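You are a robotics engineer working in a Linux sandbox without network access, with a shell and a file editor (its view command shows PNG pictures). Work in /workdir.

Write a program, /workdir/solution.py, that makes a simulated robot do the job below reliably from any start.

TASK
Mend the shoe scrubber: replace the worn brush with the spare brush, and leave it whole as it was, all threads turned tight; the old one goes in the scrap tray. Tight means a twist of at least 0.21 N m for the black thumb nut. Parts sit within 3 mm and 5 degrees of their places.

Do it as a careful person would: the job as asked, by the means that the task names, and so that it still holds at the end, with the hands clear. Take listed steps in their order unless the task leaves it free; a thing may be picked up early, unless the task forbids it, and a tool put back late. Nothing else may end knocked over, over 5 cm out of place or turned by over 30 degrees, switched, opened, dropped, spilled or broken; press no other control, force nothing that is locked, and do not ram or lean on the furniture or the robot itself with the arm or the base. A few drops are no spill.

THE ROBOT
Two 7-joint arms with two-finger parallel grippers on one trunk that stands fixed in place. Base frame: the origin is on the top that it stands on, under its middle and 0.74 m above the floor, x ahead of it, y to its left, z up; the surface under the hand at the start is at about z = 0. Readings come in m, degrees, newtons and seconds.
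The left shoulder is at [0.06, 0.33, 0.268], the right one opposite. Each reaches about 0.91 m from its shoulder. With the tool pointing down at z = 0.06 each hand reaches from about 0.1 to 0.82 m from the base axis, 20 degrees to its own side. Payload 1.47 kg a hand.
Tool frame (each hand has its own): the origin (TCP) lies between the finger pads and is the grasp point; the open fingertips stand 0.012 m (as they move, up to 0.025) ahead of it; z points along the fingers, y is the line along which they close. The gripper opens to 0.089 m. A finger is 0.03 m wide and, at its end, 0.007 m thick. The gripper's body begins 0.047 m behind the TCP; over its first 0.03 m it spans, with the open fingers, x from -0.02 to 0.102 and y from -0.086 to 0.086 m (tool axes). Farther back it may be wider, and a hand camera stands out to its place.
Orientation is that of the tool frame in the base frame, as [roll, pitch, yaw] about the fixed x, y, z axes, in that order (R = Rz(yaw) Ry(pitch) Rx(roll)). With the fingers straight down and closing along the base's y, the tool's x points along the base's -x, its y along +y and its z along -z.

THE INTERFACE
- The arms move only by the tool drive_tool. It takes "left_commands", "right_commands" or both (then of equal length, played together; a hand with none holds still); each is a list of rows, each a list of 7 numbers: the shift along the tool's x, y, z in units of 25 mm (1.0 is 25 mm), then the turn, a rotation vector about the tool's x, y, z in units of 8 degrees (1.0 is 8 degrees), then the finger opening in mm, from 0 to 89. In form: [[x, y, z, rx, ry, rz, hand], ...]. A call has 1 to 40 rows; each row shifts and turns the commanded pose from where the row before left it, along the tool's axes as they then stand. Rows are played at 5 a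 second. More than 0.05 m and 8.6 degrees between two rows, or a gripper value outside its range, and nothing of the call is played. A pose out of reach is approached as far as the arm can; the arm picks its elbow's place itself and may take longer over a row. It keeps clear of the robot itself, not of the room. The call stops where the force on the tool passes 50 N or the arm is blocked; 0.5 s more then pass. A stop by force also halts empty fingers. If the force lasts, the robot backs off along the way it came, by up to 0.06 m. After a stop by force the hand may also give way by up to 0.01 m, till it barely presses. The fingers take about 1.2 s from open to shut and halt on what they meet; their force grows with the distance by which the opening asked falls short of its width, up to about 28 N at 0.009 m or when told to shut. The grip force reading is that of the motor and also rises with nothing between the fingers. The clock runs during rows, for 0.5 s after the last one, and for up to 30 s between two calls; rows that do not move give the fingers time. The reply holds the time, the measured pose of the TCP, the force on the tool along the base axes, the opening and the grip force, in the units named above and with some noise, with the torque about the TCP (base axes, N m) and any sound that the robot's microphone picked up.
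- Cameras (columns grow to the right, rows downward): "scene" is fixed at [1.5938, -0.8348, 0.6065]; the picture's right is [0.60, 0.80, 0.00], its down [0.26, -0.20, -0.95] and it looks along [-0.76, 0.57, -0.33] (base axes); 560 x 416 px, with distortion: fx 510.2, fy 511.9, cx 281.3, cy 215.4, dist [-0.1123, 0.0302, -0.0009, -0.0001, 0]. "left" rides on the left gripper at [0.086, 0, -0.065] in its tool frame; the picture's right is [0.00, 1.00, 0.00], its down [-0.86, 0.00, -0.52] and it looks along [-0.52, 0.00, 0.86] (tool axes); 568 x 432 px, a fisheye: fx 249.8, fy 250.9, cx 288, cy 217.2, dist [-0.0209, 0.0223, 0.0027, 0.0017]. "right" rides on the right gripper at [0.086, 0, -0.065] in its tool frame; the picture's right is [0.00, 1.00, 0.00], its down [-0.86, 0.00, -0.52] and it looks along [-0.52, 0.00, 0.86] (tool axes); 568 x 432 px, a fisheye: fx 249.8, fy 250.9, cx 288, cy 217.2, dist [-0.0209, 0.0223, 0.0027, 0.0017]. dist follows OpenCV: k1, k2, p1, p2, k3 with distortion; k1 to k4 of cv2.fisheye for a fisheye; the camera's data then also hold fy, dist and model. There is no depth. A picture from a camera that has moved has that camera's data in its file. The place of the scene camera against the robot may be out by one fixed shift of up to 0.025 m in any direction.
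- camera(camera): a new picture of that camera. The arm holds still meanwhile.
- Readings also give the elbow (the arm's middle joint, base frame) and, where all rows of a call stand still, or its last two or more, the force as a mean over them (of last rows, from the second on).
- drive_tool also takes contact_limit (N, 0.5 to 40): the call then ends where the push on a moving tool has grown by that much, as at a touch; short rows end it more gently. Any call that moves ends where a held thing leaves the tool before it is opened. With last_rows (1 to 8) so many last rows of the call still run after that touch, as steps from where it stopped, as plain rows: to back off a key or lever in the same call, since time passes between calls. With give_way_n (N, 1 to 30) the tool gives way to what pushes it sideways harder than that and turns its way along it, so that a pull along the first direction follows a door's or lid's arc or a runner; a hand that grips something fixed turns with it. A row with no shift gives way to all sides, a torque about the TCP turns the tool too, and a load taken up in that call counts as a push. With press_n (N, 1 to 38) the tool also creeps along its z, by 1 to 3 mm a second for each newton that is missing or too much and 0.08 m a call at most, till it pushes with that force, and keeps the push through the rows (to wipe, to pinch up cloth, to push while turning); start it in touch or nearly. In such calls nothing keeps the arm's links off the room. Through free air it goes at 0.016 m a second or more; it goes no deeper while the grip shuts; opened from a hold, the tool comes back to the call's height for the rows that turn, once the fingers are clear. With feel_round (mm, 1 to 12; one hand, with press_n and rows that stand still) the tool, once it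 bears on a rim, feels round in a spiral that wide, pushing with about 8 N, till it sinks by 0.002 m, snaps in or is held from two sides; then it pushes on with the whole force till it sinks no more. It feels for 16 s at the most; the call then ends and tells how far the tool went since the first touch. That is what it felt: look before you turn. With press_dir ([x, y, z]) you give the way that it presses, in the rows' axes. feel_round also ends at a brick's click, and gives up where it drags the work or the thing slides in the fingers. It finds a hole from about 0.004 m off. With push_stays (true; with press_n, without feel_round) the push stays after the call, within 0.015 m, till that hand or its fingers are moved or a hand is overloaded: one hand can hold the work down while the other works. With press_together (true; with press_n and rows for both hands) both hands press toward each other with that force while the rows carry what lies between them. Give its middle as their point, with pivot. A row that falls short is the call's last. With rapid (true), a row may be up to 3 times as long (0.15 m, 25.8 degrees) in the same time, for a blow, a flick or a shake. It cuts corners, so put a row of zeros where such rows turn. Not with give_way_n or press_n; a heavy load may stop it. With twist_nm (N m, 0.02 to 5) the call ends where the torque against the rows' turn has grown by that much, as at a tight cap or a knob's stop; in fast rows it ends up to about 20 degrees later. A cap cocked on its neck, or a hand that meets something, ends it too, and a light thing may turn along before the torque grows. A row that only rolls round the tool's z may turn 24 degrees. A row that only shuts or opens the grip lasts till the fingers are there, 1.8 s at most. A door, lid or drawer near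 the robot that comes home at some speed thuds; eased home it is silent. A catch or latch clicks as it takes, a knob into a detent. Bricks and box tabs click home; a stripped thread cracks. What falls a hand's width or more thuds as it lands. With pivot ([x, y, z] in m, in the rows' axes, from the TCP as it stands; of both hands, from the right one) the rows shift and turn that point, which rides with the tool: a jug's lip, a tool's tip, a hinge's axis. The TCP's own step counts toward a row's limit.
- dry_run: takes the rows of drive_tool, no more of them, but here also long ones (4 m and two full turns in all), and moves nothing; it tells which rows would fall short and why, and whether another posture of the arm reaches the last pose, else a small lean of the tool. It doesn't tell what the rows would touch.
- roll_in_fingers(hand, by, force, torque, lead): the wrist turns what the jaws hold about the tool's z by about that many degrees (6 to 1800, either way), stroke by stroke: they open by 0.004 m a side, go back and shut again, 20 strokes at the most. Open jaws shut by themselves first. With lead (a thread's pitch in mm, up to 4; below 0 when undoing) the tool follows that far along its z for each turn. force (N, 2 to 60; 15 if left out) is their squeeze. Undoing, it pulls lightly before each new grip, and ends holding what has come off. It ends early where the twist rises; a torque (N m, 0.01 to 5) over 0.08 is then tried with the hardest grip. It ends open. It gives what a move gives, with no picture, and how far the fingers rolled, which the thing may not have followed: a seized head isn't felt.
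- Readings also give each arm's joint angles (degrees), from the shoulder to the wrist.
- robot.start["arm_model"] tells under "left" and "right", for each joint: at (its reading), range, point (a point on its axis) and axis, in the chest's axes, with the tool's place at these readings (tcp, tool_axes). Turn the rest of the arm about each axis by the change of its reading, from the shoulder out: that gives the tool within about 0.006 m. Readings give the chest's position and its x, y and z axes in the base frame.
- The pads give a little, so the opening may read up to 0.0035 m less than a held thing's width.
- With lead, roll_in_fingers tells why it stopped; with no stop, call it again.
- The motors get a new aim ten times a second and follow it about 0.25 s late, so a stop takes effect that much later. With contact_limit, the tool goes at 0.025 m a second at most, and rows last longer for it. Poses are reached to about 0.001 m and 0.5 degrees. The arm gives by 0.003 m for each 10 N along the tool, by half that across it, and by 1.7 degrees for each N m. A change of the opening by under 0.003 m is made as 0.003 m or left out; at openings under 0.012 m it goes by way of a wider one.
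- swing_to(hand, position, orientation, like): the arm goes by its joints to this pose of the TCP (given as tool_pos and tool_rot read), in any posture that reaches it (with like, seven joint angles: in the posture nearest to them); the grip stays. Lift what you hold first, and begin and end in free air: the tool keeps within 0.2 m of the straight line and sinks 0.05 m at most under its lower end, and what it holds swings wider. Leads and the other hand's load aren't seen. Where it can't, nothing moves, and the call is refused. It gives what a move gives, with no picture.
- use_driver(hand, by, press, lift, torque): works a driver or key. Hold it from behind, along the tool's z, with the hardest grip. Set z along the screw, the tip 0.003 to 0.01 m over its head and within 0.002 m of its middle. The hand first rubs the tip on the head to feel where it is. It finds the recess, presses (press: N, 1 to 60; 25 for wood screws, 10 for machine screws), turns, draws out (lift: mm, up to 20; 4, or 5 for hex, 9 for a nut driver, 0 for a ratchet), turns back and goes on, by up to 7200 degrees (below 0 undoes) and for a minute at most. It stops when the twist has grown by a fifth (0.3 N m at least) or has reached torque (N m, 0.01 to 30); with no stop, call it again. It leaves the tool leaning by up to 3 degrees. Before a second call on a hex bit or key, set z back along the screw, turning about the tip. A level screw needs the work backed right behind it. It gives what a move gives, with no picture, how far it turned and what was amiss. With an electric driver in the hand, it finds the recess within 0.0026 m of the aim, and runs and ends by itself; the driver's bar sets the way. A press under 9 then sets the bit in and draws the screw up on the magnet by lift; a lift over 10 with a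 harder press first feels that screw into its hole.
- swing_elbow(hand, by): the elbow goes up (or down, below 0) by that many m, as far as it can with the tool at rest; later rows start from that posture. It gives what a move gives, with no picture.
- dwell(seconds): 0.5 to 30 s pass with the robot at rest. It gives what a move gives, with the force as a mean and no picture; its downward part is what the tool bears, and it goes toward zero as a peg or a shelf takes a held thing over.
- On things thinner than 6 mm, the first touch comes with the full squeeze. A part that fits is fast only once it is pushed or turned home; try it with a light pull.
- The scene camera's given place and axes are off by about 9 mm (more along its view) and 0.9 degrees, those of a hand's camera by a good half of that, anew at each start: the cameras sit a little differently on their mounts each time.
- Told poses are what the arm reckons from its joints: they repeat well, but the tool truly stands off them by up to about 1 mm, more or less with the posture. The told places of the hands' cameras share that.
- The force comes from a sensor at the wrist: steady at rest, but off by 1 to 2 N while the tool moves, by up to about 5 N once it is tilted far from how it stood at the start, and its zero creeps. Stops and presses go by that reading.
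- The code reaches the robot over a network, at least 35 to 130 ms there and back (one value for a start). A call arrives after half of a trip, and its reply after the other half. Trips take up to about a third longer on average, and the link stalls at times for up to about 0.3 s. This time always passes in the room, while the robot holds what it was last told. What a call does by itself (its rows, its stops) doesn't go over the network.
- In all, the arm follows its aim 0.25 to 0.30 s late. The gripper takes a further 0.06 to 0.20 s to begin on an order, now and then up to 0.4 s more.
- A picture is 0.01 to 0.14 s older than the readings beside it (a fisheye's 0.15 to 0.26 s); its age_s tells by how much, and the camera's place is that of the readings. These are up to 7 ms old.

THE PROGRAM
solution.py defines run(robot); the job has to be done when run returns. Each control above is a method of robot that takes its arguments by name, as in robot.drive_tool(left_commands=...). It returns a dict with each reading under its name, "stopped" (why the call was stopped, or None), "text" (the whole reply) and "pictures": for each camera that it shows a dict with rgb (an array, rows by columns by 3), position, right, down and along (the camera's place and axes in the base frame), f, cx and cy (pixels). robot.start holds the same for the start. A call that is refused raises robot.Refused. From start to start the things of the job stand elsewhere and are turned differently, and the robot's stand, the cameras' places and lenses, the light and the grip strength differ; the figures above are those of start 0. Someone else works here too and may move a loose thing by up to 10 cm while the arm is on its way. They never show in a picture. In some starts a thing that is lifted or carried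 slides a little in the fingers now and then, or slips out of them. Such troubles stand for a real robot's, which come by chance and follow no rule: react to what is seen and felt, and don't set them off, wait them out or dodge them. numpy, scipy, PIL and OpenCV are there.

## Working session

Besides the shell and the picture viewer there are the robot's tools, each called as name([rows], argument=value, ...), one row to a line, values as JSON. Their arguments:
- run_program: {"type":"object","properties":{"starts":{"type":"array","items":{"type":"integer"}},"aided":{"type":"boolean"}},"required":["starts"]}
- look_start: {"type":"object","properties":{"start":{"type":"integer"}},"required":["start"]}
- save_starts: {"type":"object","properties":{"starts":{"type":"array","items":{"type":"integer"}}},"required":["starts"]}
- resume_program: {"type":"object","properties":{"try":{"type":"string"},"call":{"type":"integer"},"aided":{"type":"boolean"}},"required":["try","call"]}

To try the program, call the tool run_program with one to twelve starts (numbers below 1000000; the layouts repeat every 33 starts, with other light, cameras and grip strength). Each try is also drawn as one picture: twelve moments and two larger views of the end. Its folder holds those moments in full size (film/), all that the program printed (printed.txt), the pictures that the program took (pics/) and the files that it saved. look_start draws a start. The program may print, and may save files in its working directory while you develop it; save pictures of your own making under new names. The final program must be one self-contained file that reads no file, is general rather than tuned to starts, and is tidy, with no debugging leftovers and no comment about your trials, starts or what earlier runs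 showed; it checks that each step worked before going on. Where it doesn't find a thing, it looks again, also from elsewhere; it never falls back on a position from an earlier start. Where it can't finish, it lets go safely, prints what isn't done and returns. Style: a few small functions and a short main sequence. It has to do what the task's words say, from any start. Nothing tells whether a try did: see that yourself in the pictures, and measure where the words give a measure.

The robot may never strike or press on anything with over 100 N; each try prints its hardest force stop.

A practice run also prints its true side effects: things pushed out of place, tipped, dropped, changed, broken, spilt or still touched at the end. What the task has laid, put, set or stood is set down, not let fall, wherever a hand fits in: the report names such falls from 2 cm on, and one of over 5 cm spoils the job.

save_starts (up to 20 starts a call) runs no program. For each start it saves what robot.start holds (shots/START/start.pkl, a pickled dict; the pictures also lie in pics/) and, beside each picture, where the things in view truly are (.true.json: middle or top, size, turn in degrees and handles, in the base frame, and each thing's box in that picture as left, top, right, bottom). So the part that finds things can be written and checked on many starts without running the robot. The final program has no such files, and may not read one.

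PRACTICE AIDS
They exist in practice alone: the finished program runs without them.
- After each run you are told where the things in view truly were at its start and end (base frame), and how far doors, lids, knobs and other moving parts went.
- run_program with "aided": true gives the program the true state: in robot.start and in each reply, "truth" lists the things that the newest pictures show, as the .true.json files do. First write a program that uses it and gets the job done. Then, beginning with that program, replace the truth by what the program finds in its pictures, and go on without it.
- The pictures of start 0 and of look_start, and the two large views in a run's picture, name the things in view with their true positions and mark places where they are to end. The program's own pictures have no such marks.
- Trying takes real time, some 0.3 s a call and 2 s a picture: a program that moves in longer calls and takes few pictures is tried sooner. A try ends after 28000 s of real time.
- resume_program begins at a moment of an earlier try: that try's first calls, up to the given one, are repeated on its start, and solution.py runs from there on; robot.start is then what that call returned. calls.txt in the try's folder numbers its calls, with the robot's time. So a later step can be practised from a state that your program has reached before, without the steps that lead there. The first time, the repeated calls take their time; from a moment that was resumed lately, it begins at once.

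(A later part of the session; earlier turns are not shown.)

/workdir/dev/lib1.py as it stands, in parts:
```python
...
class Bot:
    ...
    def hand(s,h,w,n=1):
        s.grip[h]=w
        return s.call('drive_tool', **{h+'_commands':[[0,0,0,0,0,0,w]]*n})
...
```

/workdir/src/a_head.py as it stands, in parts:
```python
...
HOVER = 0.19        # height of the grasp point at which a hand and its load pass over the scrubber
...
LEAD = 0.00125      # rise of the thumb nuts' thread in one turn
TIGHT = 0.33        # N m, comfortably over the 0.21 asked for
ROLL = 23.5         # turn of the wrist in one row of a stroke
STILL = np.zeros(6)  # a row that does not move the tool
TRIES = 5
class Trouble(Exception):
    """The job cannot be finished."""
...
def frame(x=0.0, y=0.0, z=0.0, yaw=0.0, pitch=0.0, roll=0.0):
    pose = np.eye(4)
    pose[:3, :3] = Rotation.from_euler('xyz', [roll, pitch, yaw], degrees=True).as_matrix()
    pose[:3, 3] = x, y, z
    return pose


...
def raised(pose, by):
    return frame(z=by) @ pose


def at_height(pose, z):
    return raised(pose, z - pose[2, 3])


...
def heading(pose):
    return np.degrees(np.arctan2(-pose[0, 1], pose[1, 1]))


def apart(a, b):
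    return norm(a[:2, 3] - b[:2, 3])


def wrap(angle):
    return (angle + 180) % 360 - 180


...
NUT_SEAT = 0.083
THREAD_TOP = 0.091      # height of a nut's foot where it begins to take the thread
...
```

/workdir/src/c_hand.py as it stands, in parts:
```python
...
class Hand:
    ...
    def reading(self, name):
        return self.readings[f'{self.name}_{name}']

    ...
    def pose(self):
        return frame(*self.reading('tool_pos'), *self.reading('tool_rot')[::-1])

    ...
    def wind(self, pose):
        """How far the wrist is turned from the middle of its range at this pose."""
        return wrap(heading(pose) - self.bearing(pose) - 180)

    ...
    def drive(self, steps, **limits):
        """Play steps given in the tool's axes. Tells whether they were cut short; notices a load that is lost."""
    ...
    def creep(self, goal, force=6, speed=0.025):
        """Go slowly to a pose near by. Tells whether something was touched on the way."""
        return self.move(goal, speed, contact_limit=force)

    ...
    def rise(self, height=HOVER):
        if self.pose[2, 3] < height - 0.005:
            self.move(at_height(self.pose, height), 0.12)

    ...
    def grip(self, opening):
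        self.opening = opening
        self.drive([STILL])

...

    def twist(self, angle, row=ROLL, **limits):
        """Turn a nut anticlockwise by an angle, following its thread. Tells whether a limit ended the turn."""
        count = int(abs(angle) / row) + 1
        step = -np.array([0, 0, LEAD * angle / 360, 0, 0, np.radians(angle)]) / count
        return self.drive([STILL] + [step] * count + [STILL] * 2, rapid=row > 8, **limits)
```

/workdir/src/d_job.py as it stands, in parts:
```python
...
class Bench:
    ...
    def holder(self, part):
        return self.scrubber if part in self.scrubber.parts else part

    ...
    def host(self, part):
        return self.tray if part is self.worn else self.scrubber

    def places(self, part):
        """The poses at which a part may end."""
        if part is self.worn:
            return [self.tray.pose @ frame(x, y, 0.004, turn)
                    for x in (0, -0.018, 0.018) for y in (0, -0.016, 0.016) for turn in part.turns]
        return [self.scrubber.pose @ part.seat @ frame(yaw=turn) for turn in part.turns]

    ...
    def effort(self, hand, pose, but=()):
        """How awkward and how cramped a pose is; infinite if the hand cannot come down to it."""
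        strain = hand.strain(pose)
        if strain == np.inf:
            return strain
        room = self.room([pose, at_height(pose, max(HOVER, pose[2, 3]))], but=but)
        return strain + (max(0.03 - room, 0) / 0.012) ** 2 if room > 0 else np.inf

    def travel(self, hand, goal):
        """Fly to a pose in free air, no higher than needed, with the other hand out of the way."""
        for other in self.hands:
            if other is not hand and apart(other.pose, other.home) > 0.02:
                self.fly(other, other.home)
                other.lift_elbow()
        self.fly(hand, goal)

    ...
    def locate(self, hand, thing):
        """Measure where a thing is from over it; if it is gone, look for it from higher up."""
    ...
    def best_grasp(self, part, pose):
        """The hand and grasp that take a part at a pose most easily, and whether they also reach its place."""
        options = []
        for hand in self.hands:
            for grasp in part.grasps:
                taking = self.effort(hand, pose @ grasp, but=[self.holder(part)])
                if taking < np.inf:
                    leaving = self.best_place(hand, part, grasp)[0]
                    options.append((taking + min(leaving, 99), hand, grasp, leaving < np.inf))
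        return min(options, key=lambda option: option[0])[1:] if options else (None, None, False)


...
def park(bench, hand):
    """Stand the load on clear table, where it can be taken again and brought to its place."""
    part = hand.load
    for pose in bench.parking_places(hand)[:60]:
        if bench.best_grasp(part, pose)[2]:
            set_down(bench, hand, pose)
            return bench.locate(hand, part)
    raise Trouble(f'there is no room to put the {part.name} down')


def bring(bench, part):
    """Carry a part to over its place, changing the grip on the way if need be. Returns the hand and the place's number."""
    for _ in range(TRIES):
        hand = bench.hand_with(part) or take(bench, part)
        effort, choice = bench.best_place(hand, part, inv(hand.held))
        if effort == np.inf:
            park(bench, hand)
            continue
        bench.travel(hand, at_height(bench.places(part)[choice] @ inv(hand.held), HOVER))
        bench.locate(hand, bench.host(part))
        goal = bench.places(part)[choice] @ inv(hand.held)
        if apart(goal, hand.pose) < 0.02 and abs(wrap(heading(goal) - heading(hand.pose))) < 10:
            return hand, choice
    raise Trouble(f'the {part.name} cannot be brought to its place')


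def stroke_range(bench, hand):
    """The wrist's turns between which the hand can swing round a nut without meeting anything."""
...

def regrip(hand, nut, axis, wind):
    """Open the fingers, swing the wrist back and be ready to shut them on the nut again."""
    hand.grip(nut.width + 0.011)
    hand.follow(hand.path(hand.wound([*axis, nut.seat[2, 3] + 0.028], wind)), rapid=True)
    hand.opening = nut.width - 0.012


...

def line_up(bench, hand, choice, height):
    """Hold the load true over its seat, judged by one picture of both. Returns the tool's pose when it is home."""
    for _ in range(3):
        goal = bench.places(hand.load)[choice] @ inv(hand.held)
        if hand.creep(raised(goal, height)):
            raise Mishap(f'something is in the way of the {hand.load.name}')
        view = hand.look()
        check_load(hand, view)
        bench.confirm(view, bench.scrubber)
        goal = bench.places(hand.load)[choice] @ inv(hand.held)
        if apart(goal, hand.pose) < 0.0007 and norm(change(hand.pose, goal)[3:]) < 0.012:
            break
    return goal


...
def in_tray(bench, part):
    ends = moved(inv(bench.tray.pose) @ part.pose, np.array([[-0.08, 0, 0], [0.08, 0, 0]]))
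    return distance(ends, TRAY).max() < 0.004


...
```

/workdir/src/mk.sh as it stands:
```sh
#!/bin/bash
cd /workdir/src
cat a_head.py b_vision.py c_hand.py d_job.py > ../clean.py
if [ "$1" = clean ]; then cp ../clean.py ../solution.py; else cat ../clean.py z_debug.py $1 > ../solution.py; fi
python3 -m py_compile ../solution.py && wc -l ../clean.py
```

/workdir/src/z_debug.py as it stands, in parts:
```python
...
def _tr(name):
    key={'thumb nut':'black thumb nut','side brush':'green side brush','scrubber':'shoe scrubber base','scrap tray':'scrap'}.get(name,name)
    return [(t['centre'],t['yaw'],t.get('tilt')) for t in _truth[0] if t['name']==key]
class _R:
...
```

```bash
cd /workdir; grep -h "grip<take\|twist\|regrip<unscrew<take" runs/013_start5/log.txt | cut -c1-150 | head -36; grep -h "fit\|sight\|held\|mount" runs/013_start0/log.txt | cut -c1-200 | head -40
```

```text
  #43 t63 r grip<take<take_off n1 [280.3, -86.8, 111.7] [-180.0, 0.0, 56.9] F [0.3, -3.9, 3.5] Tz 0.03 w 0.0308 q [16, -19, 33, 154, 15, 43, -21] 
  #44 t65 r twist<unscrew<take n9 [281.6, -86.1, 112.0] [179.8, 0.2, -171.2] F [4.9, -0.3, 0.1] Tz -0.03 w 0.0308 q [35, -17, 14, 155, 6, 41, -146] 
  #46 t70 r regrip<unscrew<take n16 [278.0, -86.8, 111.3] [-179.9, -0.2, -93.1] F [0.1, 0.2, 0.0] Tz -0.01 w 0.0416 q [-11, -32, 61, 153, 37, 50, 113]
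  #47 t75 r twist<unscrew<take n16 [278.1, -87.0, 112.3] [-179.9, -0.2, -170.7] F [-0.5, -2.5, 1.3] Tz 0.0 w 0.0301 q [37, -17, 11, 155, 5, 42, -145] 
  #49 t79 r regrip<unscrew<take n16 [280.0, -86.9, 112.9] [179.9, -0.2, -93.4] F [0.1, 0.2, 0.1] Tz 0.0 w 0.0416 q [-12, -32, 61, 153, 37, 50, 113] 
  #50 t84 r twist<unscrew<take n16 [279.5, -86.9, 113.7] [-180.0, 0.1, -170.7] F [-3.4, -1.0, 1.2] Tz -0.03 w 0.0317 q [37, -17, 11, 155, 5, 42, -145]
  #52 t88 r regrip<unscrew<take n16 [280.4, -86.7, 114.0] [-180.0, -0.1, -93.0] F [0.0, -0.1, 0.0] Tz -0.01 w 0.0425 q [-11, -32, 61, 153, 36, 51, 113
  #53 t93 r twist<unscrew<take n15 [279.6, -86.8, 115.1] [180.0, 0.0, -170.8] F [0.1, 0.2, -0.2] Tz 0.02 w 0.0317 q [37, -17, 12, 155, 5, 42, -145] 
  #55 t98 r regrip<unscrew<take n16 [280.1, -86.9, 113.7] [179.9, -0.2, -93.6] F [-0.1, 0.1, -0.4] Tz -0.01 w 0.0416 q [-10, -31, 60, 153, 35, 50, 114
  #56 t102 r twist<unscrew<take n16 [279.6, -86.9, 114.5] [179.9, -0.1, -170.7] F [-2.9, -0.1, -0.3] Tz -0.04 w 0.0304 q [37, -17, 12, 155, 5, 42, -14
  #58 t107 r regrip<unscrew<take n16 [280.1, -86.8, 114.8] [179.9, -0.2, -93.5] F [0.1, 0.0, -0.3] Tz 0.0 w 0.0419 q [-11, -31, 60, 153, 36, 51, 114] 
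  #59 t111 r twist<unscrew<take n16 [279.8, -86.8, 115.6] [-180.0, 0.2, -171.0] F [0.5, 0.1, -2.7] Tz 0.02 w 0.0308 q [38, -18, 10, 155, 4, 42, -144] 
  #61 t116 r regrip<unscrew<take n16 [279.9, -86.6, 116.2] [179.7, -0.1, -93.0] F [0.4, -0.1, -0.4] Tz 0.0 w 0.0416 q [-10, -31, 59, 153, 35, 50, 114]
  #62 t120 r twist<unscrew<take n15 [279.9, -86.9, 117.3] [-180.0, -0.2, -171.3] F [-0.4, -0.5, -0.1] Tz 0.02 w 0.0317 q [39, -17, 9, 154, 4, 43, -144
  #64 t125 r regrip<unscrew<take n16 [279.7, -86.4, 117.3] [-179.9, -0.3, -93.2] F [0.4, 0.0, 0.0] Tz 0.0 w 0.0416 q [-10, -32, 60, 152, 35, 51, 114] 
  #65 t130 r twist<unscrew<take n16 [279.9, -86.7, 118.2] [179.9, 0.1, -171.1] F [0.2, 0.0, -2.2] Tz 0.0 w 0.0317 q [38, -18, 10, 155, 4, 43, -144] 
  #67 t134 r regrip<unscrew<take n16 [280.2, -86.1, 118.5] [179.9, 0.2, -93.0] F [0.1, -0.2, 0.1] Tz -0.01 w 0.0425 q [-9, -31, 58, 153, 35, 51, 114] 
  #68 t139 r twist<unscrew<take n15 [280.5, -86.8, 120.0] [179.9, -0.2, -171.0] F [0.1, -0.1, -0.4] Tz -0.01 w 0.0295 q [39, -18, 9, 154, 4, 44, -145]
  #89 t179 l grip<take<take_off n1 [183.8, 105.0, 111.3] [-179.9, 0.1, -63.1] F [2.2, 1.3, 0.6] Tz -0.01 w 0.032 q [27, -41, 38, 166, 31, 52, -25] 
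  #90 t182 l twist<unscrew<take n10 [183.5, 107.4, 111.8] [-179.8, -0.2, 80.0] F [-0.2, 9.2, 5.7] Tz -0.03 w 0.032 q [4, -60, 60, 164, 53, 70, 100] 
  #92 t187 l regrip<unscrew<take n16 [183.8, 103.3, 111.4] [-179.7, 0.0, 157.6] F [0.1, 0.1, 0.4] Tz 0.0 w 0.0416 q [54, -34, 8, 168, 7, 46, -146] 
  #93 t191 l twist<unscrew<take n16 [183.1, 105.3, 112.8] [-179.8, 0.1, 79.7] F [-1.9, 4.5, 3.1] Tz -0.03 w 0.0308 q [4, -60, 60, 163, 53, 70, 99] 
  #95 t197 l regrip<unscrew<take n16 [183.3, 103.3, 112.9] [-179.9, 0.3, 157.5] F [-0.5, 0.2, 0.5] Tz 0.01 w 0.0425 q [54, -34, 8, 168, 6, 46, -146] 
  #96 t201 l twist<unscrew<take n16 [182.8, 105.1, 113.8] [-180.0, -0.2, 80.1] F [-2.0, 4.4, 2.6] Tz 0.01 w 0.0295 q [4, -61, 60, 163, 53, 70, 100] 
  #98 t206 l regrip<unscrew<take n16 [183.3, 102.4, 113.9] [-179.9, 0.3, 157.4] F [-0.1, 0.1, 0.0] Tz 0.0 w 0.0416 q [55, -34, 8, 168, 6, 46, -145] 
  #99 t211 l twist<unscrew<take n16 [182.8, 104.9, 116.0] [179.9, 0.1, 79.7] F [-1.0, 4.4, 2.8] Tz 0.0 w 0.0311 q [4, -61, 59, 163, 53, 70, 100] 
  #101 t216 l regrip<unscrew<take n16 [183.8, 103.4, 114.0] [-179.8, 0.0, 157.7] F [-0.5, -0.3, 0.2] Tz 0.0 w 0.0419 q [54, -34, 8, 167, 7, 47, -146] 
  #102 t220 l twist<unscrew<take n15 [182.8, 104.4, 115.3] [-179.9, 0.1, 79.7] F [-2.8, 1.2, 1.7] Tz -0.02 w 0.032 q [5, -60, 59, 163, 53, 70, 100] 
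  #104 t225 l regrip<unscrew<take n16 [183.4, 104.8, 115.1] [180.0, -0.2, 158.0] F [-0.2, -0.2, 0.4] Tz 0.0 w 0.0416 q [54, -35, 9, 167, 7, 47, -146] 
  #105 t229 l twist<unscrew<take n15 [182.8, 105.6, 116.3] [-180.0, 0.1, 80.1] F [-1.1, 3.5, 1.9] Tz -0.03 w 0.0308 q [4, -62, 59, 163, 53, 71, 100] 
  #107 t234 l regrip<unscrew<take n16 [182.8, 105.2, 116.2] [-179.9, -0.2, 157.4] F [-0.3, 0.2, 0.2] Tz 0.01 w 0.0416 q [54, -35, 8, 167, 7, 48, -147]
  #108 t239 l twist<unscrew<take n16 [183.3, 106.7, 117.6] [179.9, 0.0, 80.0] F [-2.3, 3.4, 2.5] Tz -0.02 w 0.0301 q [4, -62, 59, 163, 53, 71, 99] 
  #110 t244 l regrip<unscrew<take n16 [183.4, 104.2, 117.9] [180.0, -0.1, 156.8] F [-0.5, -0.3, 0.5] Tz 0.01 w 0.0416 q [55, -35, 7, 167, 6, 48, -146]
  #111 t248 l twist<unscrew<take n16 [182.9, 105.1, 118.9] [-179.7, 0.1, 79.9] F [-2.6, 5.2, 2.6] Tz 0.01 w 0.0317 q [4, -62, 59, 163, 53, 72, 99] 
  #113 t254 l regrip<unscrew<take n16 [183.2, 103.8, 119.3] [179.9, 0.2, 157.8] F [-0.1, -0.4, 0.2] Tz 0.0 w 0.0425 q [54, -35, 9, 167, 7, 48, -146] 
  #114 t258 l twist<unscrew<take n15 [182.9, 104.4, 120.1] [-179.9, -0.3, 80.0] F [-1.4, 3.1, 1.6] Tz 0.0 w 0.0317 q [4, -62, 59, 162, 53, 72, 100] 
   fit calibrate 3 (600.0 -170.0 0.0|0.0 0.0 36.0) -> (596.4 -167.9 0.0|0.0 0.0 36.8) share 0.72
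mount right (-1.1 4.7 0.7|0.0 0.0 0.1)
mount left (0.0 0.0 0.0|0.0 0.0 0.0)
   fit sight 1 (596.4 -167.9 0.0|0.0 0.0 38.8) -> (596.8 -168.5 0.0|0.0 0.0 37.1) share 0.66
   sight scrubber True [([0.596, -0.169, 0.048], 37.0, 0)]
   fit confirm 1 (596.8 -168.5 0.0|0.0 0.0 37.1) -> (596.4 -168.1 0.0|0.0 0.0 37.0) share 0.70
   fit check_load 1 (469.9 -30.1 162.6|0.2 -0.0 90.2) -> (471.4 -26.9 162.7|0.4 0.3 90.2) share 1.00
   held (3.5 -0.3 28.0|-179.8 -0.3 -30.0) [([0.509, -0.233, 0.093], 37.0, 0), ([0.471, -0.028, 0.172], -174.0, 1)]
   fit sight 1 (470.0 -30.0 0.0|0.0 0.0 90.0) -> (470.6 -29.6 0.0|0.0 0.0 90.0) share 1.00
   sight thumb nut True [([0.509, -0.233, 0.093], 37.0, 0), ([0.47, -0.031, 0.011], -174.0, 0)]
   fit sight 1 (596.4 -168.1 0.0|0.0 0.0 39.0) -> (596.1 -168.1 0.0|0.0 0.0 36.7) share 0.65
   sight scrubber True [([0.596, -0.169, 0.048], 37.0, 0)]
   fit confirm 1 (596.1 -168.1 0.0|0.0 0.0 36.7) -> (596.0 -166.8 0.0|0.0 0.0 36.9) share 0.57
   fit check_load 1 (430.0 -280.3 161.1|0.1 0.1 -164.9) -> (431.9 -279.9 161.3|-0.7 -1.3 -164.9) share 1.00
   held (1.7 -0.9 28.5|179.2 1.3 150.0) [([0.431, -0.281, 0.172], 112.0, 0), ([0.47, -0.031, 0.011], -174.0, 0)]
   fit sight 1 (435.0 -280.0 0.0|0.0 0.0 -165.0) -> (430.7 -279.1 0.0|0.0 0.0 -165.0) share 1.00
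   sight thumb nut True [([0.43, -0.281, 0.011], 112.0, 0), ([0.47, -0.031, 0.011], -174.0, 0)]
   fit sight 1 (601.0 -166.8 0.0|0.0 0.0 38.9) -> (597.2 -167.7 0.0|0.0 0.0 37.2) share 0.81
   sight scrubber True [([0.596, -0.169, 0.048], 37.0, 0)]
   fit confirm 1 (597.2 -167.7 0.0|0.0 0.0 37.2) -> (596.8 -167.9 0.0|0.0 0.0 36.9) share 0.77
   fit check_load 1 (350.6 -61.1 136.3|0.2 0.0 164.8) -> (351.1 -59.2 135.6|0.3 -0.0 165.0) share 0.93
   held (2.0 -22.0 54.6|-179.9 0.0 -90.2) [([0.524, -0.222, 0.052], -143.0, 0), ([0.369, -0.065, 0.167], 165.0, 0)]
   fit sight 1 (350.0 -60.0 0.0|0.0 0.0 165.0) -> (350.3 -59.5 0.0|0.0 0.0 165.0) share 0.88
   sight side brush True [([0.524, -0.222, 0.052], -143.0, 0), ([0.369, -0.065, 0.031], 165.0, 0)]
   fit sight 1 (596.8 -167.9 0.0|0.0 0.0 38.9) -> (596.0 -167.7 0.0|0.0 0.0 37.0) share 0.82
   sight scrubber True [([0.596, -0.169, 0.048], 37.0, 0)]
   fit confirm 1 (596.0 -167.7 0.0|0.0 0.0 37.0) -> (596.1 -167.1 0.0|0.0 0.0 36.9) share 0.84
   fit check_load 1 (310.2 -230.5 136.4|-0.2 0.1 30.1) -> (309.8 -228.7 136.6|-0.3 0.1 30.5) share 0.67
   held (1.7 22.5 53.6|179.9 -0.0 89.6) [([0.293, -0.239, 0.167], 30.0, 0), ([0.369, -0.065, 0.031], 165.0, 0)]
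   fit sight 1 (310.0 -230.0 0.0|0.0 0.0 30.0) -> (310.1 -229.7 0.0|0.0 0.0 29.9) share 0.88
   sight side brush True [([0.293, -0.24, 0.031], 30.0, 0), ([0.369, -0.065, 0.031], 165.0, 0)]
   fit sight 1 (596.1 -167.1 0.0|0.0 0.0 34.9) -> (597.9 -165.4 0.0|0.0 0.0 36.7) share 0.74
   sight scrubber True [([0.596, -0.169, 0.048], 37.0, 0)]
   fit confirm 1 (597.9 -165.4 0.0|0.0 0.0 36.7) -> (596.9 -166.9 0.0|0.0 0.0 36.9) share 0.59
   fit sight 1 (596.9 -166.9 0.0|0.0 0.0 34.9) -> (597.1 -166.8 0.0|0.0 0.0 36.9) share 0.77
   sight scrubber True [([0.596, -0.169, 0.048], 37.0, 0)]
   fit confirm 1 (597.1 -166.8 0.0|0.0 0.0 36.9) -> (596.6 -166.9 0.0|0.0 0.0 36.9) share 0.61
   fit sight 1 (596.6 -166.9 0.0|0.0 0.0 34.9) -> (597.1 -166.5 0.0|0.0 0.0 36.8) share 0.74
   sight scrubber True [([0.596, -0.169, 0.048], 37.0, 0)]
   fit confirm 1 (597.1 -166.5 0.0|0.0 0.0 36.8) -> (596.9 -166.6 0.0|0.0 0.0 36.9) share 0.59
```

```bash
cd /workdir; cat mont.py; python3 mont.py runs/013_start1 "[9,10,11,19,25,27]" 3 1
```

```text
import sys, pickle, cv2, numpy as np
from PIL import Image
def mont(ims,cols,out,labels=None):
    h,w=ims[0].shape[:2]
    rows=(len(ims)+cols-1)//cols
    M=np.zeros((rows*h,cols*w,3),np.uint8)
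    for i,im in enumerate(ims):
        im=np.ascontiguousarray(cv2.resize(im,(w,h)))
        cv2.putText(im,str(labels[i] if labels else i),(4,16),0,0.55,(255,0,255),2)
        M[i//cols*h:(i//cols+1)*h,i%cols*w:(i%cols+1)*w]=im
    Image.fromarray(M).save(out)
if __name__=='__main__':
    S=pickle.load(open(sys.argv[1]+'/shots.pkl','rb'))
    idx=eval(sys.argv[2]) if len(sys.argv)>2 else range(len(S))
    cols=int(sys.argv[3]) if len(sys.argv)>3 else 3
    k=float(sys.argv[4]) if len(sys.argv)>4 else 1
    box=eval(sys.argv[5]) if len(sys.argv)>5 else (0,0,568,432)
    mont([cv2.resize(S[i]['pic']['rgb'][box[1]:box[3],box[0]:box[2]],None,fx=k,fy=k,interpolation=cv2.INTER_CUBIC) for i in idx],cols,'v/a.png',[f"{i} {S[i]['tag']}" for i in idx])
```

View /workdir/v/a.png

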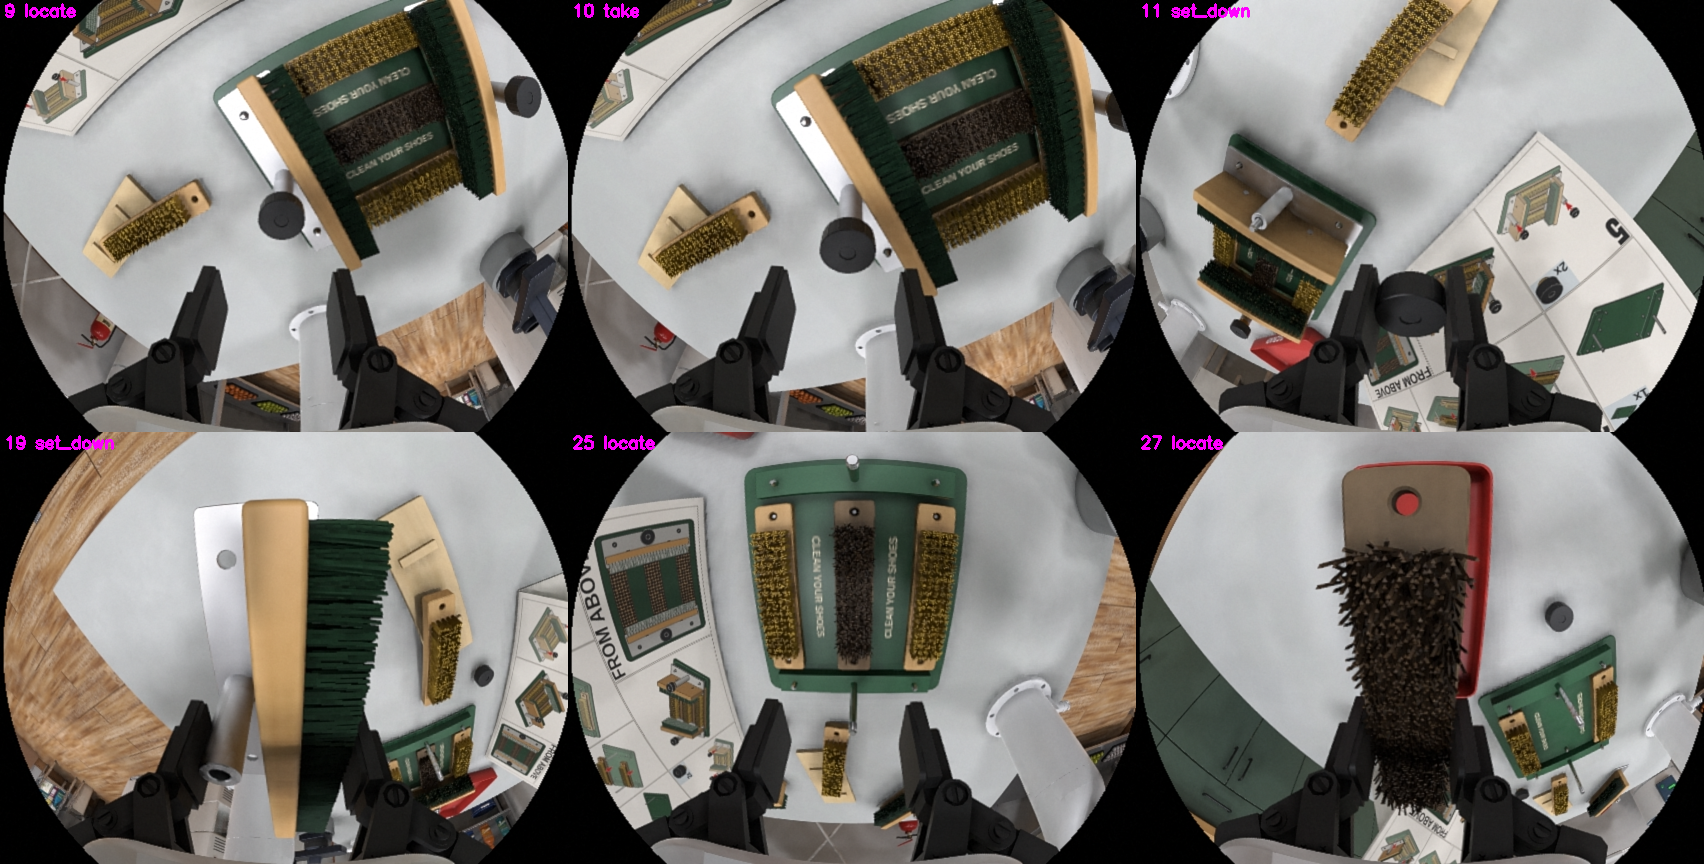

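```bash
cd /workdir/src; python3 - <<'E'
def sub(f,a,b,n=1):
    s=open(f).read(); assert s.count(a)>=1,(f,a); open(f,'w').write(s.replace(a,b))
s=open('c_hand.py').read()
i=s.index("    def twist(")
s=s[:i]+'''    def yield_step(self):
        """The step that lets the tool give way to the push of a fixed thing between its jaws."""
        return np.array([0, self.pose[:3, 1] @ self.reading('wrist_force') / STIFFNESS, 0, 0, 0, 0])

    def spin(self, angle, rise, first=STILL, row=ROLL, **limits):
        """Turn anticlockwise on the spot while rising a little. Tells whether a limit ended the turn."""
        count = int(abs(angle) / row) + 1
        step = -np.array([0, 0, rise, 0, 0, np.radians(angle)]) / count
        return self.drive([first] + [step] * count + [STILL], rapid=row > 8, **limits)

    def twist(self, angle, **options):
        """Turn a gripped nut, following its thread."""
        return self.spin(angle, LEAD * angle / 360, self.yield_step(), **options)
'''
open('c_hand.py','w').write(s)
sub('a_head.py',"STILL = np.zeros(6)","STIFFNESS = 6000     # N for each metre that the tool is pushed aside\nSTILL = np.zeros(6)")
s=open('d_job.py').read()
i=s.index("def regrip("); j=s.index("def line_up(")
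s=s[:i]+'''def swing_back(hand, nut, wind):
    """Open the fingers round a nut on its stud and turn the wrist to where the next stroke begins."""
    centring = hand.yield_step()
    hand.grip(nut.width + 0.011)
    hand.spin(wind - hand.wind(hand.pose), nut.seat[2, 3] + 0.028 - hand.pose[2, 3], centring)


def unscrew(bench, hand, nut):
    """Undo a gripped nut, stroke by stroke, till a light pull lifts it off its stud."""
    first, last = stroke_range(bench, hand)
    for _ in range(int(12 * 360 / (last - first + 20))):
        angle = max(last - hand.wind(hand.pose), 0)
        hand.twist(angle)
        nut.seat[2, 3] = min(nut.seat[2, 3] + LEAD * angle / 360, THREAD_TOP)
        if nut.seat[2, 3] == THREAD_TOP and not hand.creep(raised(hand.pose, 0.008), 4, speed=0.005):
            return
        swing_back(hand, nut, first)
        hand.grip(nut.width - 0.012)
    raise Trouble('a thumb nut does not come off')


def tighten(hand, room, slack):
    """Turn a gripped nut on in small steps, by `room` degrees at most. Tells whether it bears the full twist."""
    twists = []
    for _ in range(int(room / 4)):
        hand.twist(-4, row=8)
        twists.append(hand.reading('torque')[2] - slack)
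        if len(twists) >= 3 and np.mean(twists[-3:]) >= TIGHT:
            return True
        if len(twists) >= 12 and np.mean(twists[-8:]) < 0.05:
            break
    return False


def screw_on(bench, hand, nut):
    """Run a nut down its stud, slowly towards the end, and tighten it."""
    last, first = stroke_range(bench, hand)
    for _ in range(int(12 * 360 / (first - last + 20))):
        start = hand.wind(hand.pose)
        met = hand.twist(min(last - start, 0), row=ROLL if nut.seat[2, 3] > NUT_SEAT + 1.2 * LEAD else 8, twist_nm=0.1)
        nut.seat[2, 3] = max(nut.seat[2, 3] + LEAD * (hand.wind(hand.pose) - start) / 360, NUT_SEAT)
        swing_back(hand, nut, first)
        slack = hand.reading('torque')[2]
        hand.grip(nut.width - 0.012)
        if met and tighten(hand, first - last, slack):
            nut.seat[2, 3] = NUT_SEAT
            hand.grip(nut.width + 0.014)
            return hand.rise()
    raise Trouble('a thumb nut does not get tight')


'''+s[j:]
open('d_job.py','w').write(s)
sub('d_job.py',"""            for grasp in part.grasps:
                taking = self.effort(hand, pose @ grasp, but=[self.holder(part)])
                if taking < np.inf:""","""            for grasp in part.grasps:
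                taking = self.effort(hand, pose @ grasp, but=[self.holder(part)])
                if taking < np.inf and (grasp[2, 2] < -0.99 or part is self.worn is self.holder(part)):""")
sub('d_job.py',"""        bench.travel(hand, at_height(bench.places(part)[choice] @ inv(hand.held), HOVER))
        bench.locate(hand, bench.host(part))
        goal = bench.places(part)[choice] @ inv(hand.held)
        if apart(goal, hand.pose) < 0.02 and abs(wrap(heading(goal) - heading(hand.pose))) < 10:
""","""        planned = at_height(bench.places(part)[choice] @ inv(hand.held), HOVER)
        aside = 0.12 if bench.host(part) is bench.tray else 0       # the load would hide the tray
        bench.travel(hand, min((planned @ frame(y=y) for y in (aside, -aside)), key=lambda pose: bench.effort(hand, pose)))
        bench.locate(hand, bench.host(part))
        goal = bench.places(part)[choice] @ inv(hand.held)
        if apart(goal, planned) < 0.02 and abs(wrap(heading(goal) - heading(planned))) < 10:
""")
sub('d_job.py',"""    bench.locate(hand, part)
    if not in_tray(bench, part):""","""    bench.locate(hand, bench.tray)
    bench.locate(hand, part)
    if not in_tray(bench, part):""")
sub('z_debug.py',"[(t['centre'],t['yaw'],t.get('tilt')) for t in _truth[0] if t['name']==key]","[(t.get('centre'),t.get('yaw'),t.get('tilt')) for t in _truth[0] if t['name']==key]")
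sub('z_debug.py',"'scrap tray':'scrap'","'xx':'scrap'")
E
./mk.sh; cd ../dev; timeout 500 python3 t6.py | cut -c1-250 | sed -n '1p;9p'
```

```text
1049 ../clean.py
0 1s r1.5>0(0.47,-0.03) r0.0>0(0.44,-0.30) r1.6>0(0.35,-0.06) r0.4>0(0.35,-0.28) r0.4>1(0.55,0.06) r2.5>0.4 [ 0.    0.   -0.04] [5.29 5.31]
8 1s r1.0>0(0.42,0.01) r0.0>0(0.40,-0.28) r1.2>0(0.25,-0.07) r0.3>0(0.29,-0.26) r0.2>0(0.60,-0.31) r1.8>0.2 [ 0.02  0.   -0.1 ] [5.31 5.36]
```

run_program(starts=[1,5,0,23,41,62,77,118], aided=true)

```text
start 1: the program ran to its end; ended at 429 s after 223 calls; force stops 0; side effects: none; picture: runs/014_start1/film.png
truly, at the start (base frame, m): shoe scrubber base middle [0.313, 0.134, 0.048], turned -93.0 degrees; spare brush middle [0.363, 0.414, 0.028], turned 81.0 degrees; yellow sole brush middle [0.239, 0.138, 0.023], turned -93.0 degrees; yellow sole brush middle [0.387, 0.13, 0.023], turned -93.0 degrees; green side brush middle [0.318, 0.223, 0.052], turned 87.0 degrees; green side brush middle [0.308, 0.045, 0.052], turned -93.0 degrees; black thumb nut middle [0.319, 0.242, 0.093], turned -93.0 degrees; black thumb nut middle [0.307, 0.026, 0.093], turned -93.0 degrees; worn brush middle [0.313, 0.134, 0.023], turned -93.0 degrees; scrap top [0.398, -0.16, 0.004], turned -121.0 degrees; shoe scrubber leaflet middle [0.59, 0.214, 0.133], turned -98.0 degrees; scrap tray middle [0.398, -0.16, 0.018], turned -121.0 degrees; brush rest middle [0.381, 0.495, 0.008], turned -84.0 degrees
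truly, at the end (base frame, m): shoe scrubber base middle [0.313, 0.134, 0.048], turned -93.0 degrees; spare brush middle [0.363, 0.414, 0.028], turned 81.0 degrees; yellow sole brush middle [0.239, 0.138, 0.023], turned -93.0 degrees; yellow sole brush middle [0.387, 0.13, 0.023], turned -93.0 degrees; green side brush middle [0.226, 0.561, 0.031], turned 150.0 degrees; green side brush middle [0.203, -0.068, 0.031], turned -135.0 degrees; black thumb nut middle [0.439, 0.33, 0.011], turned 156.0 degrees; black thumb nut middle [0.289, -0.06, 0.011], turned -6.0 degrees; worn brush middle [0.412, -0.164, 0.02], turned 60.0 degrees; scrap top [0.407, -0.163, 0.004], turned -120.0 degrees; scrap tray middle [0.407, -0.163, 0.018], turned -120.0 degrees
Trying again: the scrap tray is not to be seen where it was.
Trying again: the scrap tray is not to be seen where it was.
Stopped: no hand can get at the worn brush. Not done: putting the worn brush in the scrap tray, fitting the spare brush, putting back a side brush, putting back a side brush, putting back a thumb nut, putting back a thumb nut.

start 5: the program ran to its end; ended at 609 s after 326 calls; force stops 0; side effects: none; picture: runs/014_start5/film.png
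truly, at the start (base frame, m): shoe scrubber base middle [0.232, 0.01, 0.048], turned -63.0 degrees; spare brush middle [0.403, 0.412, 0.029], turned 36.0 degrees; yellow sole brush middle [0.166, -0.023, 0.023], turned -63.0 degrees; yellow sole brush middle [0.298, 0.044, 0.023], turned -63.0 degrees; green side brush middle [0.192, 0.09, 0.052], turned 117.0 degrees; green side brush middle [0.272, -0.069, 0.052], turned -63.0 degrees; black thumb nut middle [0.183, 0.107, 0.093], turned -63.0 degrees; black thumb nut middle [0.281, -0.086, 0.094], turned -63.0 degrees; worn brush middle [0.232, 0.01, 0.023], turned -63.0 degrees; scrap top [0.442, -0.343, 0.004], turned -83.0 degrees; shoe scrubber leaflet middle [0.623, 0.036, 0.133], turned -93.0 degrees; scrap tray middle [0.442, -0.343, 0.018], turned -83.0 degrees; brush rest middle [0.381, 0.338, 0.008], turned -86.0 degrees
truly, at the end (base frame, m): shoe scrubber base middle [0.232, 0.01, 0.048], turned -63.0 degrees; spare brush middle [0.403, 0.412, 0.029], turned 36.0 degrees; yellow sole brush middle [0.166, -0.023, 0.023], turned -63.0 degrees; yellow sole brush middle [0.298, 0.044, 0.023], turned -63.0 degrees; green side brush middle [0.442, 0.099, 0.031], turned 0.0 degrees; green side brush middle [0.282, -0.288, 0.031], turned 0.0 degrees; black thumb nut middle [0.37, 0.141, 0.011], turned 84.0 degrees; black thumb nut middle [0.361, -0.149, 0.011], turned -39.0 degrees; worn brush middle [0.438, -0.345, 0.02], turned -81.0 degrees; scrap top [0.438, -0.345, 0.004], turned -81.0 degrees; scrap tray middle [0.438, -0.345, 0.018], turned -81.0 degrees
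Trying again: the scrap tray is not to be seen where it was.
Trying again: the scrap tray is not to be seen where it was.
Trying again: the worn brush slipped out of the fingers.
Trying again: the scrap tray is not to be seen where it was.
Stopped: the scrap tray is not to be seen where it was. Not done: putting the worn brush in the scrap tray, fitting the spare brush, putting back a side brush, putting back a side brush, putting back a thumb nut, putting back a thumb nut.

start 0: the program ran to its end; ended at 439 s after 226 calls; force stops 0; side effects: none; picture: runs/014_start0/film.png
truly, at the start (base frame, m): shoe scrubber base middle [0.596, -0.169, 0.048], turned 37.0 degrees; spare brush middle [0.242, 0.096, 0.027], turned -143.0 degrees; yellow sole brush middle [0.64, -0.228, 0.023], turned 37.0 degrees; yellow sole brush middle [0.551, -0.109, 0.023], turned 37.0 degrees; green side brush middle [0.524, -0.222, 0.052], turned -143.0 degrees; green side brush middle [0.667, -0.116, 0.052], turned 37.0 degrees; black thumb nut middle [0.509, -0.233, 0.093], turned 37.0 degrees; black thumb nut middle [0.682, -0.104, 0.094], turned 37.0 degrees; worn brush middle [0.596, -0.169, 0.023], turned 37.0 degrees; scrap top [0.85, 0.08, 0.004], turned 0.0 degrees; shoe scrubber leaflet middle [0.607, 0.258, 0.133], turned 0.0 degrees; brush rest middle [0.204, 0.05, 0.008], turned 7.0 degrees
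truly, at the end (base frame, m): shoe scrubber base middle [0.596, -0.169, 0.048], turned 37.0 degrees; spare brush middle [0.242, 0.096, 0.027], turned -143.0 degrees; yellow sole brush middle [0.639, -0.228, 0.023], turned 37.0 degrees; yellow sole brush middle [0.552, -0.109, 0.023], turned 37.0 degrees; green side brush middle [0.33, -0.254, 0.031], turned -61.0 degrees; green side brush middle [0.359, -0.066, 0.031], turned 165.0 degrees; black thumb nut middle [0.429, -0.281, 0.011], turned 112.0 degrees; black thumb nut middle [0.461, -0.031, 0.011], turned 155.0 degrees; worn brush middle [0.612, -0.196, 0.025], turned 38.0 degrees; scrap top [0.85, 0.08, 0.004], turned 0.0 degrees
Trying again: the worn brush does not come away.
Trying again: the fingers do not get round the worn brush.
Trying again: the fingers do not get round the worn brush.
Trying again: the fingers do not get round the worn brush.
Stopped: the fingers do not get round the worn brush. Not done: putting the worn brush in the scrap tray, fitting the spare brush, putting back a side brush, putting back a side brush, putting back a thumb nut, putting back a thumb nut.

start 23: the program ran to its end; ended at 372 s after 195 calls; force stops 0; side effects: none; picture: runs/014_start23/film.png
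truly, at the start (base frame, m): shoe scrubber base middle [0.211, 0.118, 0.048], turned -82.0 degrees; spare brush middle [0.373, 0.415, 0.03], turned -160.0 degrees; yellow sole brush middle [0.138, 0.108, 0.023], turned -82.0 degrees; yellow sole brush middle [0.284, 0.129, 0.023], turned -82.0 degrees; green side brush middle [0.199, 0.206, 0.052], turned 98.0 degrees; green side brush middle [0.224, 0.03, 0.052], turned -82.0 degrees; black thumb nut middle [0.196, 0.225, 0.093], turned -82.0 degrees; black thumb nut middle [0.226, 0.011, 0.094], turned -82.0 degrees; worn brush middle [0.211, 0.118, 0.023], turned -82.0 degrees; scrap top [0.389, -0.218, 0.004], turned -114.0 degrees; brush rest middle [0.381, 0.453, 0.008], turned -109.0 degrees; scrap tray middle [0.389, -0.218, 0.018], turned -114.0 degrees; shoe scrubber leaflet middle [0.626, 0.136, 0.133], turned -93.0 degrees
truly, at the end (base frame, m): shoe scrubber base middle [0.211, 0.118, 0.048], turned -82.0 degrees; spare brush middle [0.373, 0.415, 0.03], turned -160.0 degrees; yellow sole brush middle [0.138, 0.108, 0.023], turned -82.0 degrees; yellow sole brush middle [0.284, 0.129, 0.023], turned -82.0 degrees; green side brush middle [0.257, 0.501, 0.031], turned 151.0 degrees; green side brush middle [0.449, 0.163, 0.031], turned -165.0 degrees; black thumb nut middle [0.369, 0.208, 0.011], turned 23.0 degrees; black thumb nut middle [0.389, 0.079, 0.011], turned 53.0 degrees; worn brush middle [0.397, -0.204, 0.02], turned -114.0 degrees; scrap top [0.389, -0.218, 0.004], turned -114.0 degrees; scrap tray middle [0.389, -0.218, 0.018], turned -114.0 degrees
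Trying again: the scrap tray is not to be seen where it was.
Stopped: no hand can get at the worn brush. Not done: putting the worn brush in the scrap tray, fitting the spare brush, putting back a side brush, putting back a side brush, putting back a thumb nut, putting back a thumb nut.

start 41: the program ran to its end; ended at 172 s after 86 calls; force stops 0; side effects: none; picture: runs/014_start41/film.png
truly, at the start (base frame, m): shoe scrubber base middle [0.539, -0.131, 0.048], turned 40.0 degrees; spare brush middle [0.248, 0.088, 0.025], turned 60.0 degrees; yellow sole brush middle [0.586, -0.188, 0.023], turned 40.0 degrees; yellow sole brush middle [0.491, -0.074, 0.023], turned 40.0 degrees; green side brush middle [0.471, -0.188, 0.052], turned -140.0 degrees; green side brush middle [0.607, -0.074, 0.052], turned 40.0 degrees; black thumb nut middle [0.456, -0.2, 0.093], turned 40.0 degrees; black thumb nut middle [0.621, -0.062, 0.094], turned 40.0 degrees; worn brush middle [0.539, -0.131, 0.023], turned 40.0 degrees; scrap top [0.878, 0.045, 0.004], turned 12.0 degrees; shoe scrubber leaflet middle [0.557, 0.258, 0.133], turned -1.0 degrees; brush rest middle [0.22, 0.055, 0.008], turned -17.0 degrees
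truly, at the end (base frame, m): shoe scrubber base middle [0.539, -0.131, 0.048], turned 40.0 degrees; spare brush middle [0.248, 0.088, 0.025], turned 60.0 degrees; yellow sole brush middle [0.586, -0.188, 0.023], turned 40.0 degrees; yellow sole brush middle [0.491, -0.074, 0.023], turned 40.0 degrees; green side brush middle [0.471, -0.188, 0.052], turned -140.0 degrees; green side brush middle [0.607, -0.074, 0.052], turned 40.0 degrees; black thumb nut middle [0.456, -0.2, 0.093], turned 40.0 degrees; black thumb nut middle [0.478, 0.0, 0.011], turned -170.0 degrees; worn brush middle [0.539, -0.131, 0.023], turned 40.0 degrees; scrap top [0.878, 0.045, 0.004], turned 12.0 degrees; shoe scrubber leaflet middle [0.557, 0.258, 0.133], turned -1.0 degrees; brush rest middle [0.22, 0.055, 0.008], turned -17.0 degrees
Trying again: the thumb nut found no footing.
Trying again: the right hand did not get where it was sent.
Trying again: the right hand did not get where it was sent.
Trying again: the right hand did not get where it was sent.
Stopped: the right hand did not get where it was sent. Not done: taking off a thumb nut, taking off a thumb nut, taking off a side brush, taking off a side brush, putting the worn brush in the scrap tray, fitting the spare brush, putting back a side brush, putting back a side brush, putting back a thumb nut, putting back a thumb nut.

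start 62: the program ran to its end; ended at 409 s after 193 calls; force stops 0; side effects: none; picture: runs/014_start62/film.png
truly, at the start (base frame, m): shoe scrubber base middle [0.181, 0.101, 0.048], turned -94.0 degrees; spare brush middle [0.262, 0.359, 0.026], turned -116.0 degrees; yellow sole brush middle [0.107, 0.106, 0.023], turned -94.0 degrees; yellow sole brush middle [0.255, 0.096, 0.023], turned -94.0 degrees; green side brush middle [0.187, 0.19, 0.052], turned 86.0 degrees; green side brush middle [0.175, 0.012, 0.052], turned -94.0 degrees; black thumb nut middle [0.188, 0.209, 0.093], turned -94.0 degrees; black thumb nut middle [0.174, -0.007, 0.094], turned -94.0 degrees; worn brush middle [0.181, 0.101, 0.023], turned -94.0 degrees; scrap top [0.417, -0.266, 0.004], turned -103.0 degrees; shoe scrubber leaflet middle [0.536, 0.105, 0.133], turned -95.0 degrees; scrap tray middle [0.417, -0.266, 0.018], turned -103.0 degrees; brush rest middle [0.309, 0.371, 0.008], turned -60.0 degrees
truly, at the end (base frame, m): shoe scrubber base middle [0.181, 0.101, 0.048], turned -94.0 degrees; spare brush middle [0.262, 0.359, 0.026], turned -116.0 degrees; yellow sole brush middle [0.107, 0.106, 0.023], turned -94.0 degrees; yellow sole brush middle [0.255, 0.096, 0.023], turned -94.0 degrees; green side brush middle [0.48, 0.434, 0.031], turned 120.0 degrees; green side brush middle [0.351, 0.54, 0.031], turned -90.0 degrees; black thumb nut middle [0.351, -0.069, 0.011], turned 5.0 degrees; worn brush middle [0.424, -0.249, 0.02], turned -103.0 degrees; scrap top [0.417, -0.266, 0.004], turned -103.0 degrees; scrap tray middle [0.417, -0.266, 0.018], turned -103.0 degrees; shoe scrubber leaflet middle [0.536, 0.105, 0.133], turned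 -95.0 degrees
Trying again: the left hand did not get where it was sent.
Stopped: no hand can get at the worn brush. Not done: putting the worn brush in the scrap tray, fitting the spare brush, putting back a side brush, putting back a side brush, putting back a thumb nut, putting back a thumb nut.

start 77: the program ran to its end; ended at 482 s after 247 calls; force stops 0; side effects: none; picture: runs/014_start77/film.png
truly, at the start (base frame, m): shoe scrubber base middle [0.251, 0.068, 0.048], turned -73.0 degrees; spare brush middle [0.29, 0.406, 0.027], turned -115.0 degrees; yellow sole brush middle [0.18, 0.046, 0.023], turned -73.0 degrees; yellow sole brush middle [0.322, 0.089, 0.023], turned -73.0 degrees; green side brush middle [0.226, 0.153, 0.052], turned 107.0 degrees; green side brush middle [0.277, -0.017, 0.052], turned -73.0 degrees; black thumb nut middle [0.22, 0.171, 0.093], turned -73.0 degrees; black thumb nut middle [0.282, -0.036, 0.094], turned -73.0 degrees; worn brush middle [0.251, 0.068, 0.023], turned -73.0 degrees; scrap top [0.285, -0.275, 0.004], turned -105.0 degrees; shoe scrubber leaflet middle [0.519, 0.06, 0.133], turned -90.0 degrees; brush rest middle [0.344, 0.349, 0.008], turned -76.0 degrees; scrap tray middle [0.285, -0.275, 0.018], turned -105.0 degrees
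truly, at the end (base frame, m): shoe scrubber base middle [0.251, 0.068, 0.048], turned -73.0 degrees; spare brush middle [0.29, 0.406, 0.027], turned -115.0 degrees; yellow sole brush middle [0.18, 0.046, 0.023], turned -73.0 degrees; yellow sole brush middle [0.322, 0.089, 0.023], turned -73.0 degrees; green side brush middle [0.497, 0.472, 0.031], turned 105.0 degrees; green side brush middle [0.468, -0.322, 0.031], turned -46.0 degrees; black thumb nut middle [0.451, 0.359, 0.011], turned 142.0 degrees; black thumb nut middle [0.44, -0.209, 0.011], turned -70.0 degrees; worn brush middle [0.3, -0.278, 0.02], turned 73.0 degrees; scrap top [0.287, -0.275, 0.004], turned -106.0 degrees; scrap tray middle [0.287, -0.275, 0.018], turned -106.0 degrees
Trying again: the scrap tray is not to be seen where it was.
Trying again: the worn brush has been moved.
Trying again: the worn brush has been moved.
Trying again: the worn brush has been moved.
Stopped: the scrap tray is not to be seen where it was. Not done: putting the worn brush in the scrap tray, fitting the spare brush, putting back a side brush, putting back a side brush, putting back a thumb nut, putting back a thumb nut.

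start 118: the program ran to its end; ended at 207 s after 123 calls; force stops 0; side effects: none; picture: runs/014_start118/film.png
truly, at the start (base frame, m): shoe scrubber base middle [0.197, 0.093, 0.048], turned -98.0 degrees; spare brush middle [0.411, 0.22, 0.027], turned 80.0 degrees; yellow sole brush middle [0.124, 0.104, 0.023], turned -98.0 degrees; yellow sole brush middle [0.27, 0.083, 0.023], turned -98.0 degrees; green side brush middle [0.209, 0.181, 0.052], turned 82.0 degrees; green side brush middle [0.184, 0.005, 0.052], turned -98.0 degrees; black thumb nut middle [0.212, 0.2, 0.093], turned -98.0 degrees; black thumb nut middle [0.181, -0.014, 0.094], turned -98.0 degrees; worn brush middle [0.197, 0.093, 0.023], turned -98.0 degrees; scrap top [0.429, -0.344, 0.004], turned -93.0 degrees; brush rest middle [0.394, 0.307, 0.008], turned -82.0 degrees; shoe scrubber leaflet middle [0.605, 0.042, 0.133], turned -91.0 degrees; scrap tray middle [0.429, -0.344, 0.018], turned -93.0 degrees
truly, at the end (base frame, m): shoe scrubber base middle [0.197, 0.093, 0.048], turned -98.0 degrees; spare brush middle [0.411, 0.22, 0.027], turned 80.0 degrees; yellow sole brush middle [0.123, 0.104, 0.023], turned -98.0 degrees; yellow sole brush middle [0.27, 0.083, 0.023], turned -98.0 degrees; green side brush middle [0.209, 0.181, 0.052], turned 82.0 degrees; green side brush middle [0.184, 0.005, 0.052], turned -98.0 degrees; black thumb nut middle [0.372, 0.041, 0.011], turned -1.0 degrees; black thumb nut middle [0.181, -0.014, 0.094], turned -98.0 degrees; worn brush middle [0.197, 0.093, 0.023], turned -98.0 degrees
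Trying again: the scrubber is not to be seen where it was.
Trying again: the scrubber is not to be seen where it was.
Trying again: the scrubber is not to be seen where it was.
Trying again: the scrubber is not to be seen where it was.
Stopped: the scrubber is not to be seen where it was. Not done: taking off a thumb nut, taking off a side brush, taking off a side brush, putting the worn brush in the scrap tray, fitting the spare brush, putting back a side brush, putting back a side brush, putting back a thumb nut, putting back a thumb nut.
```

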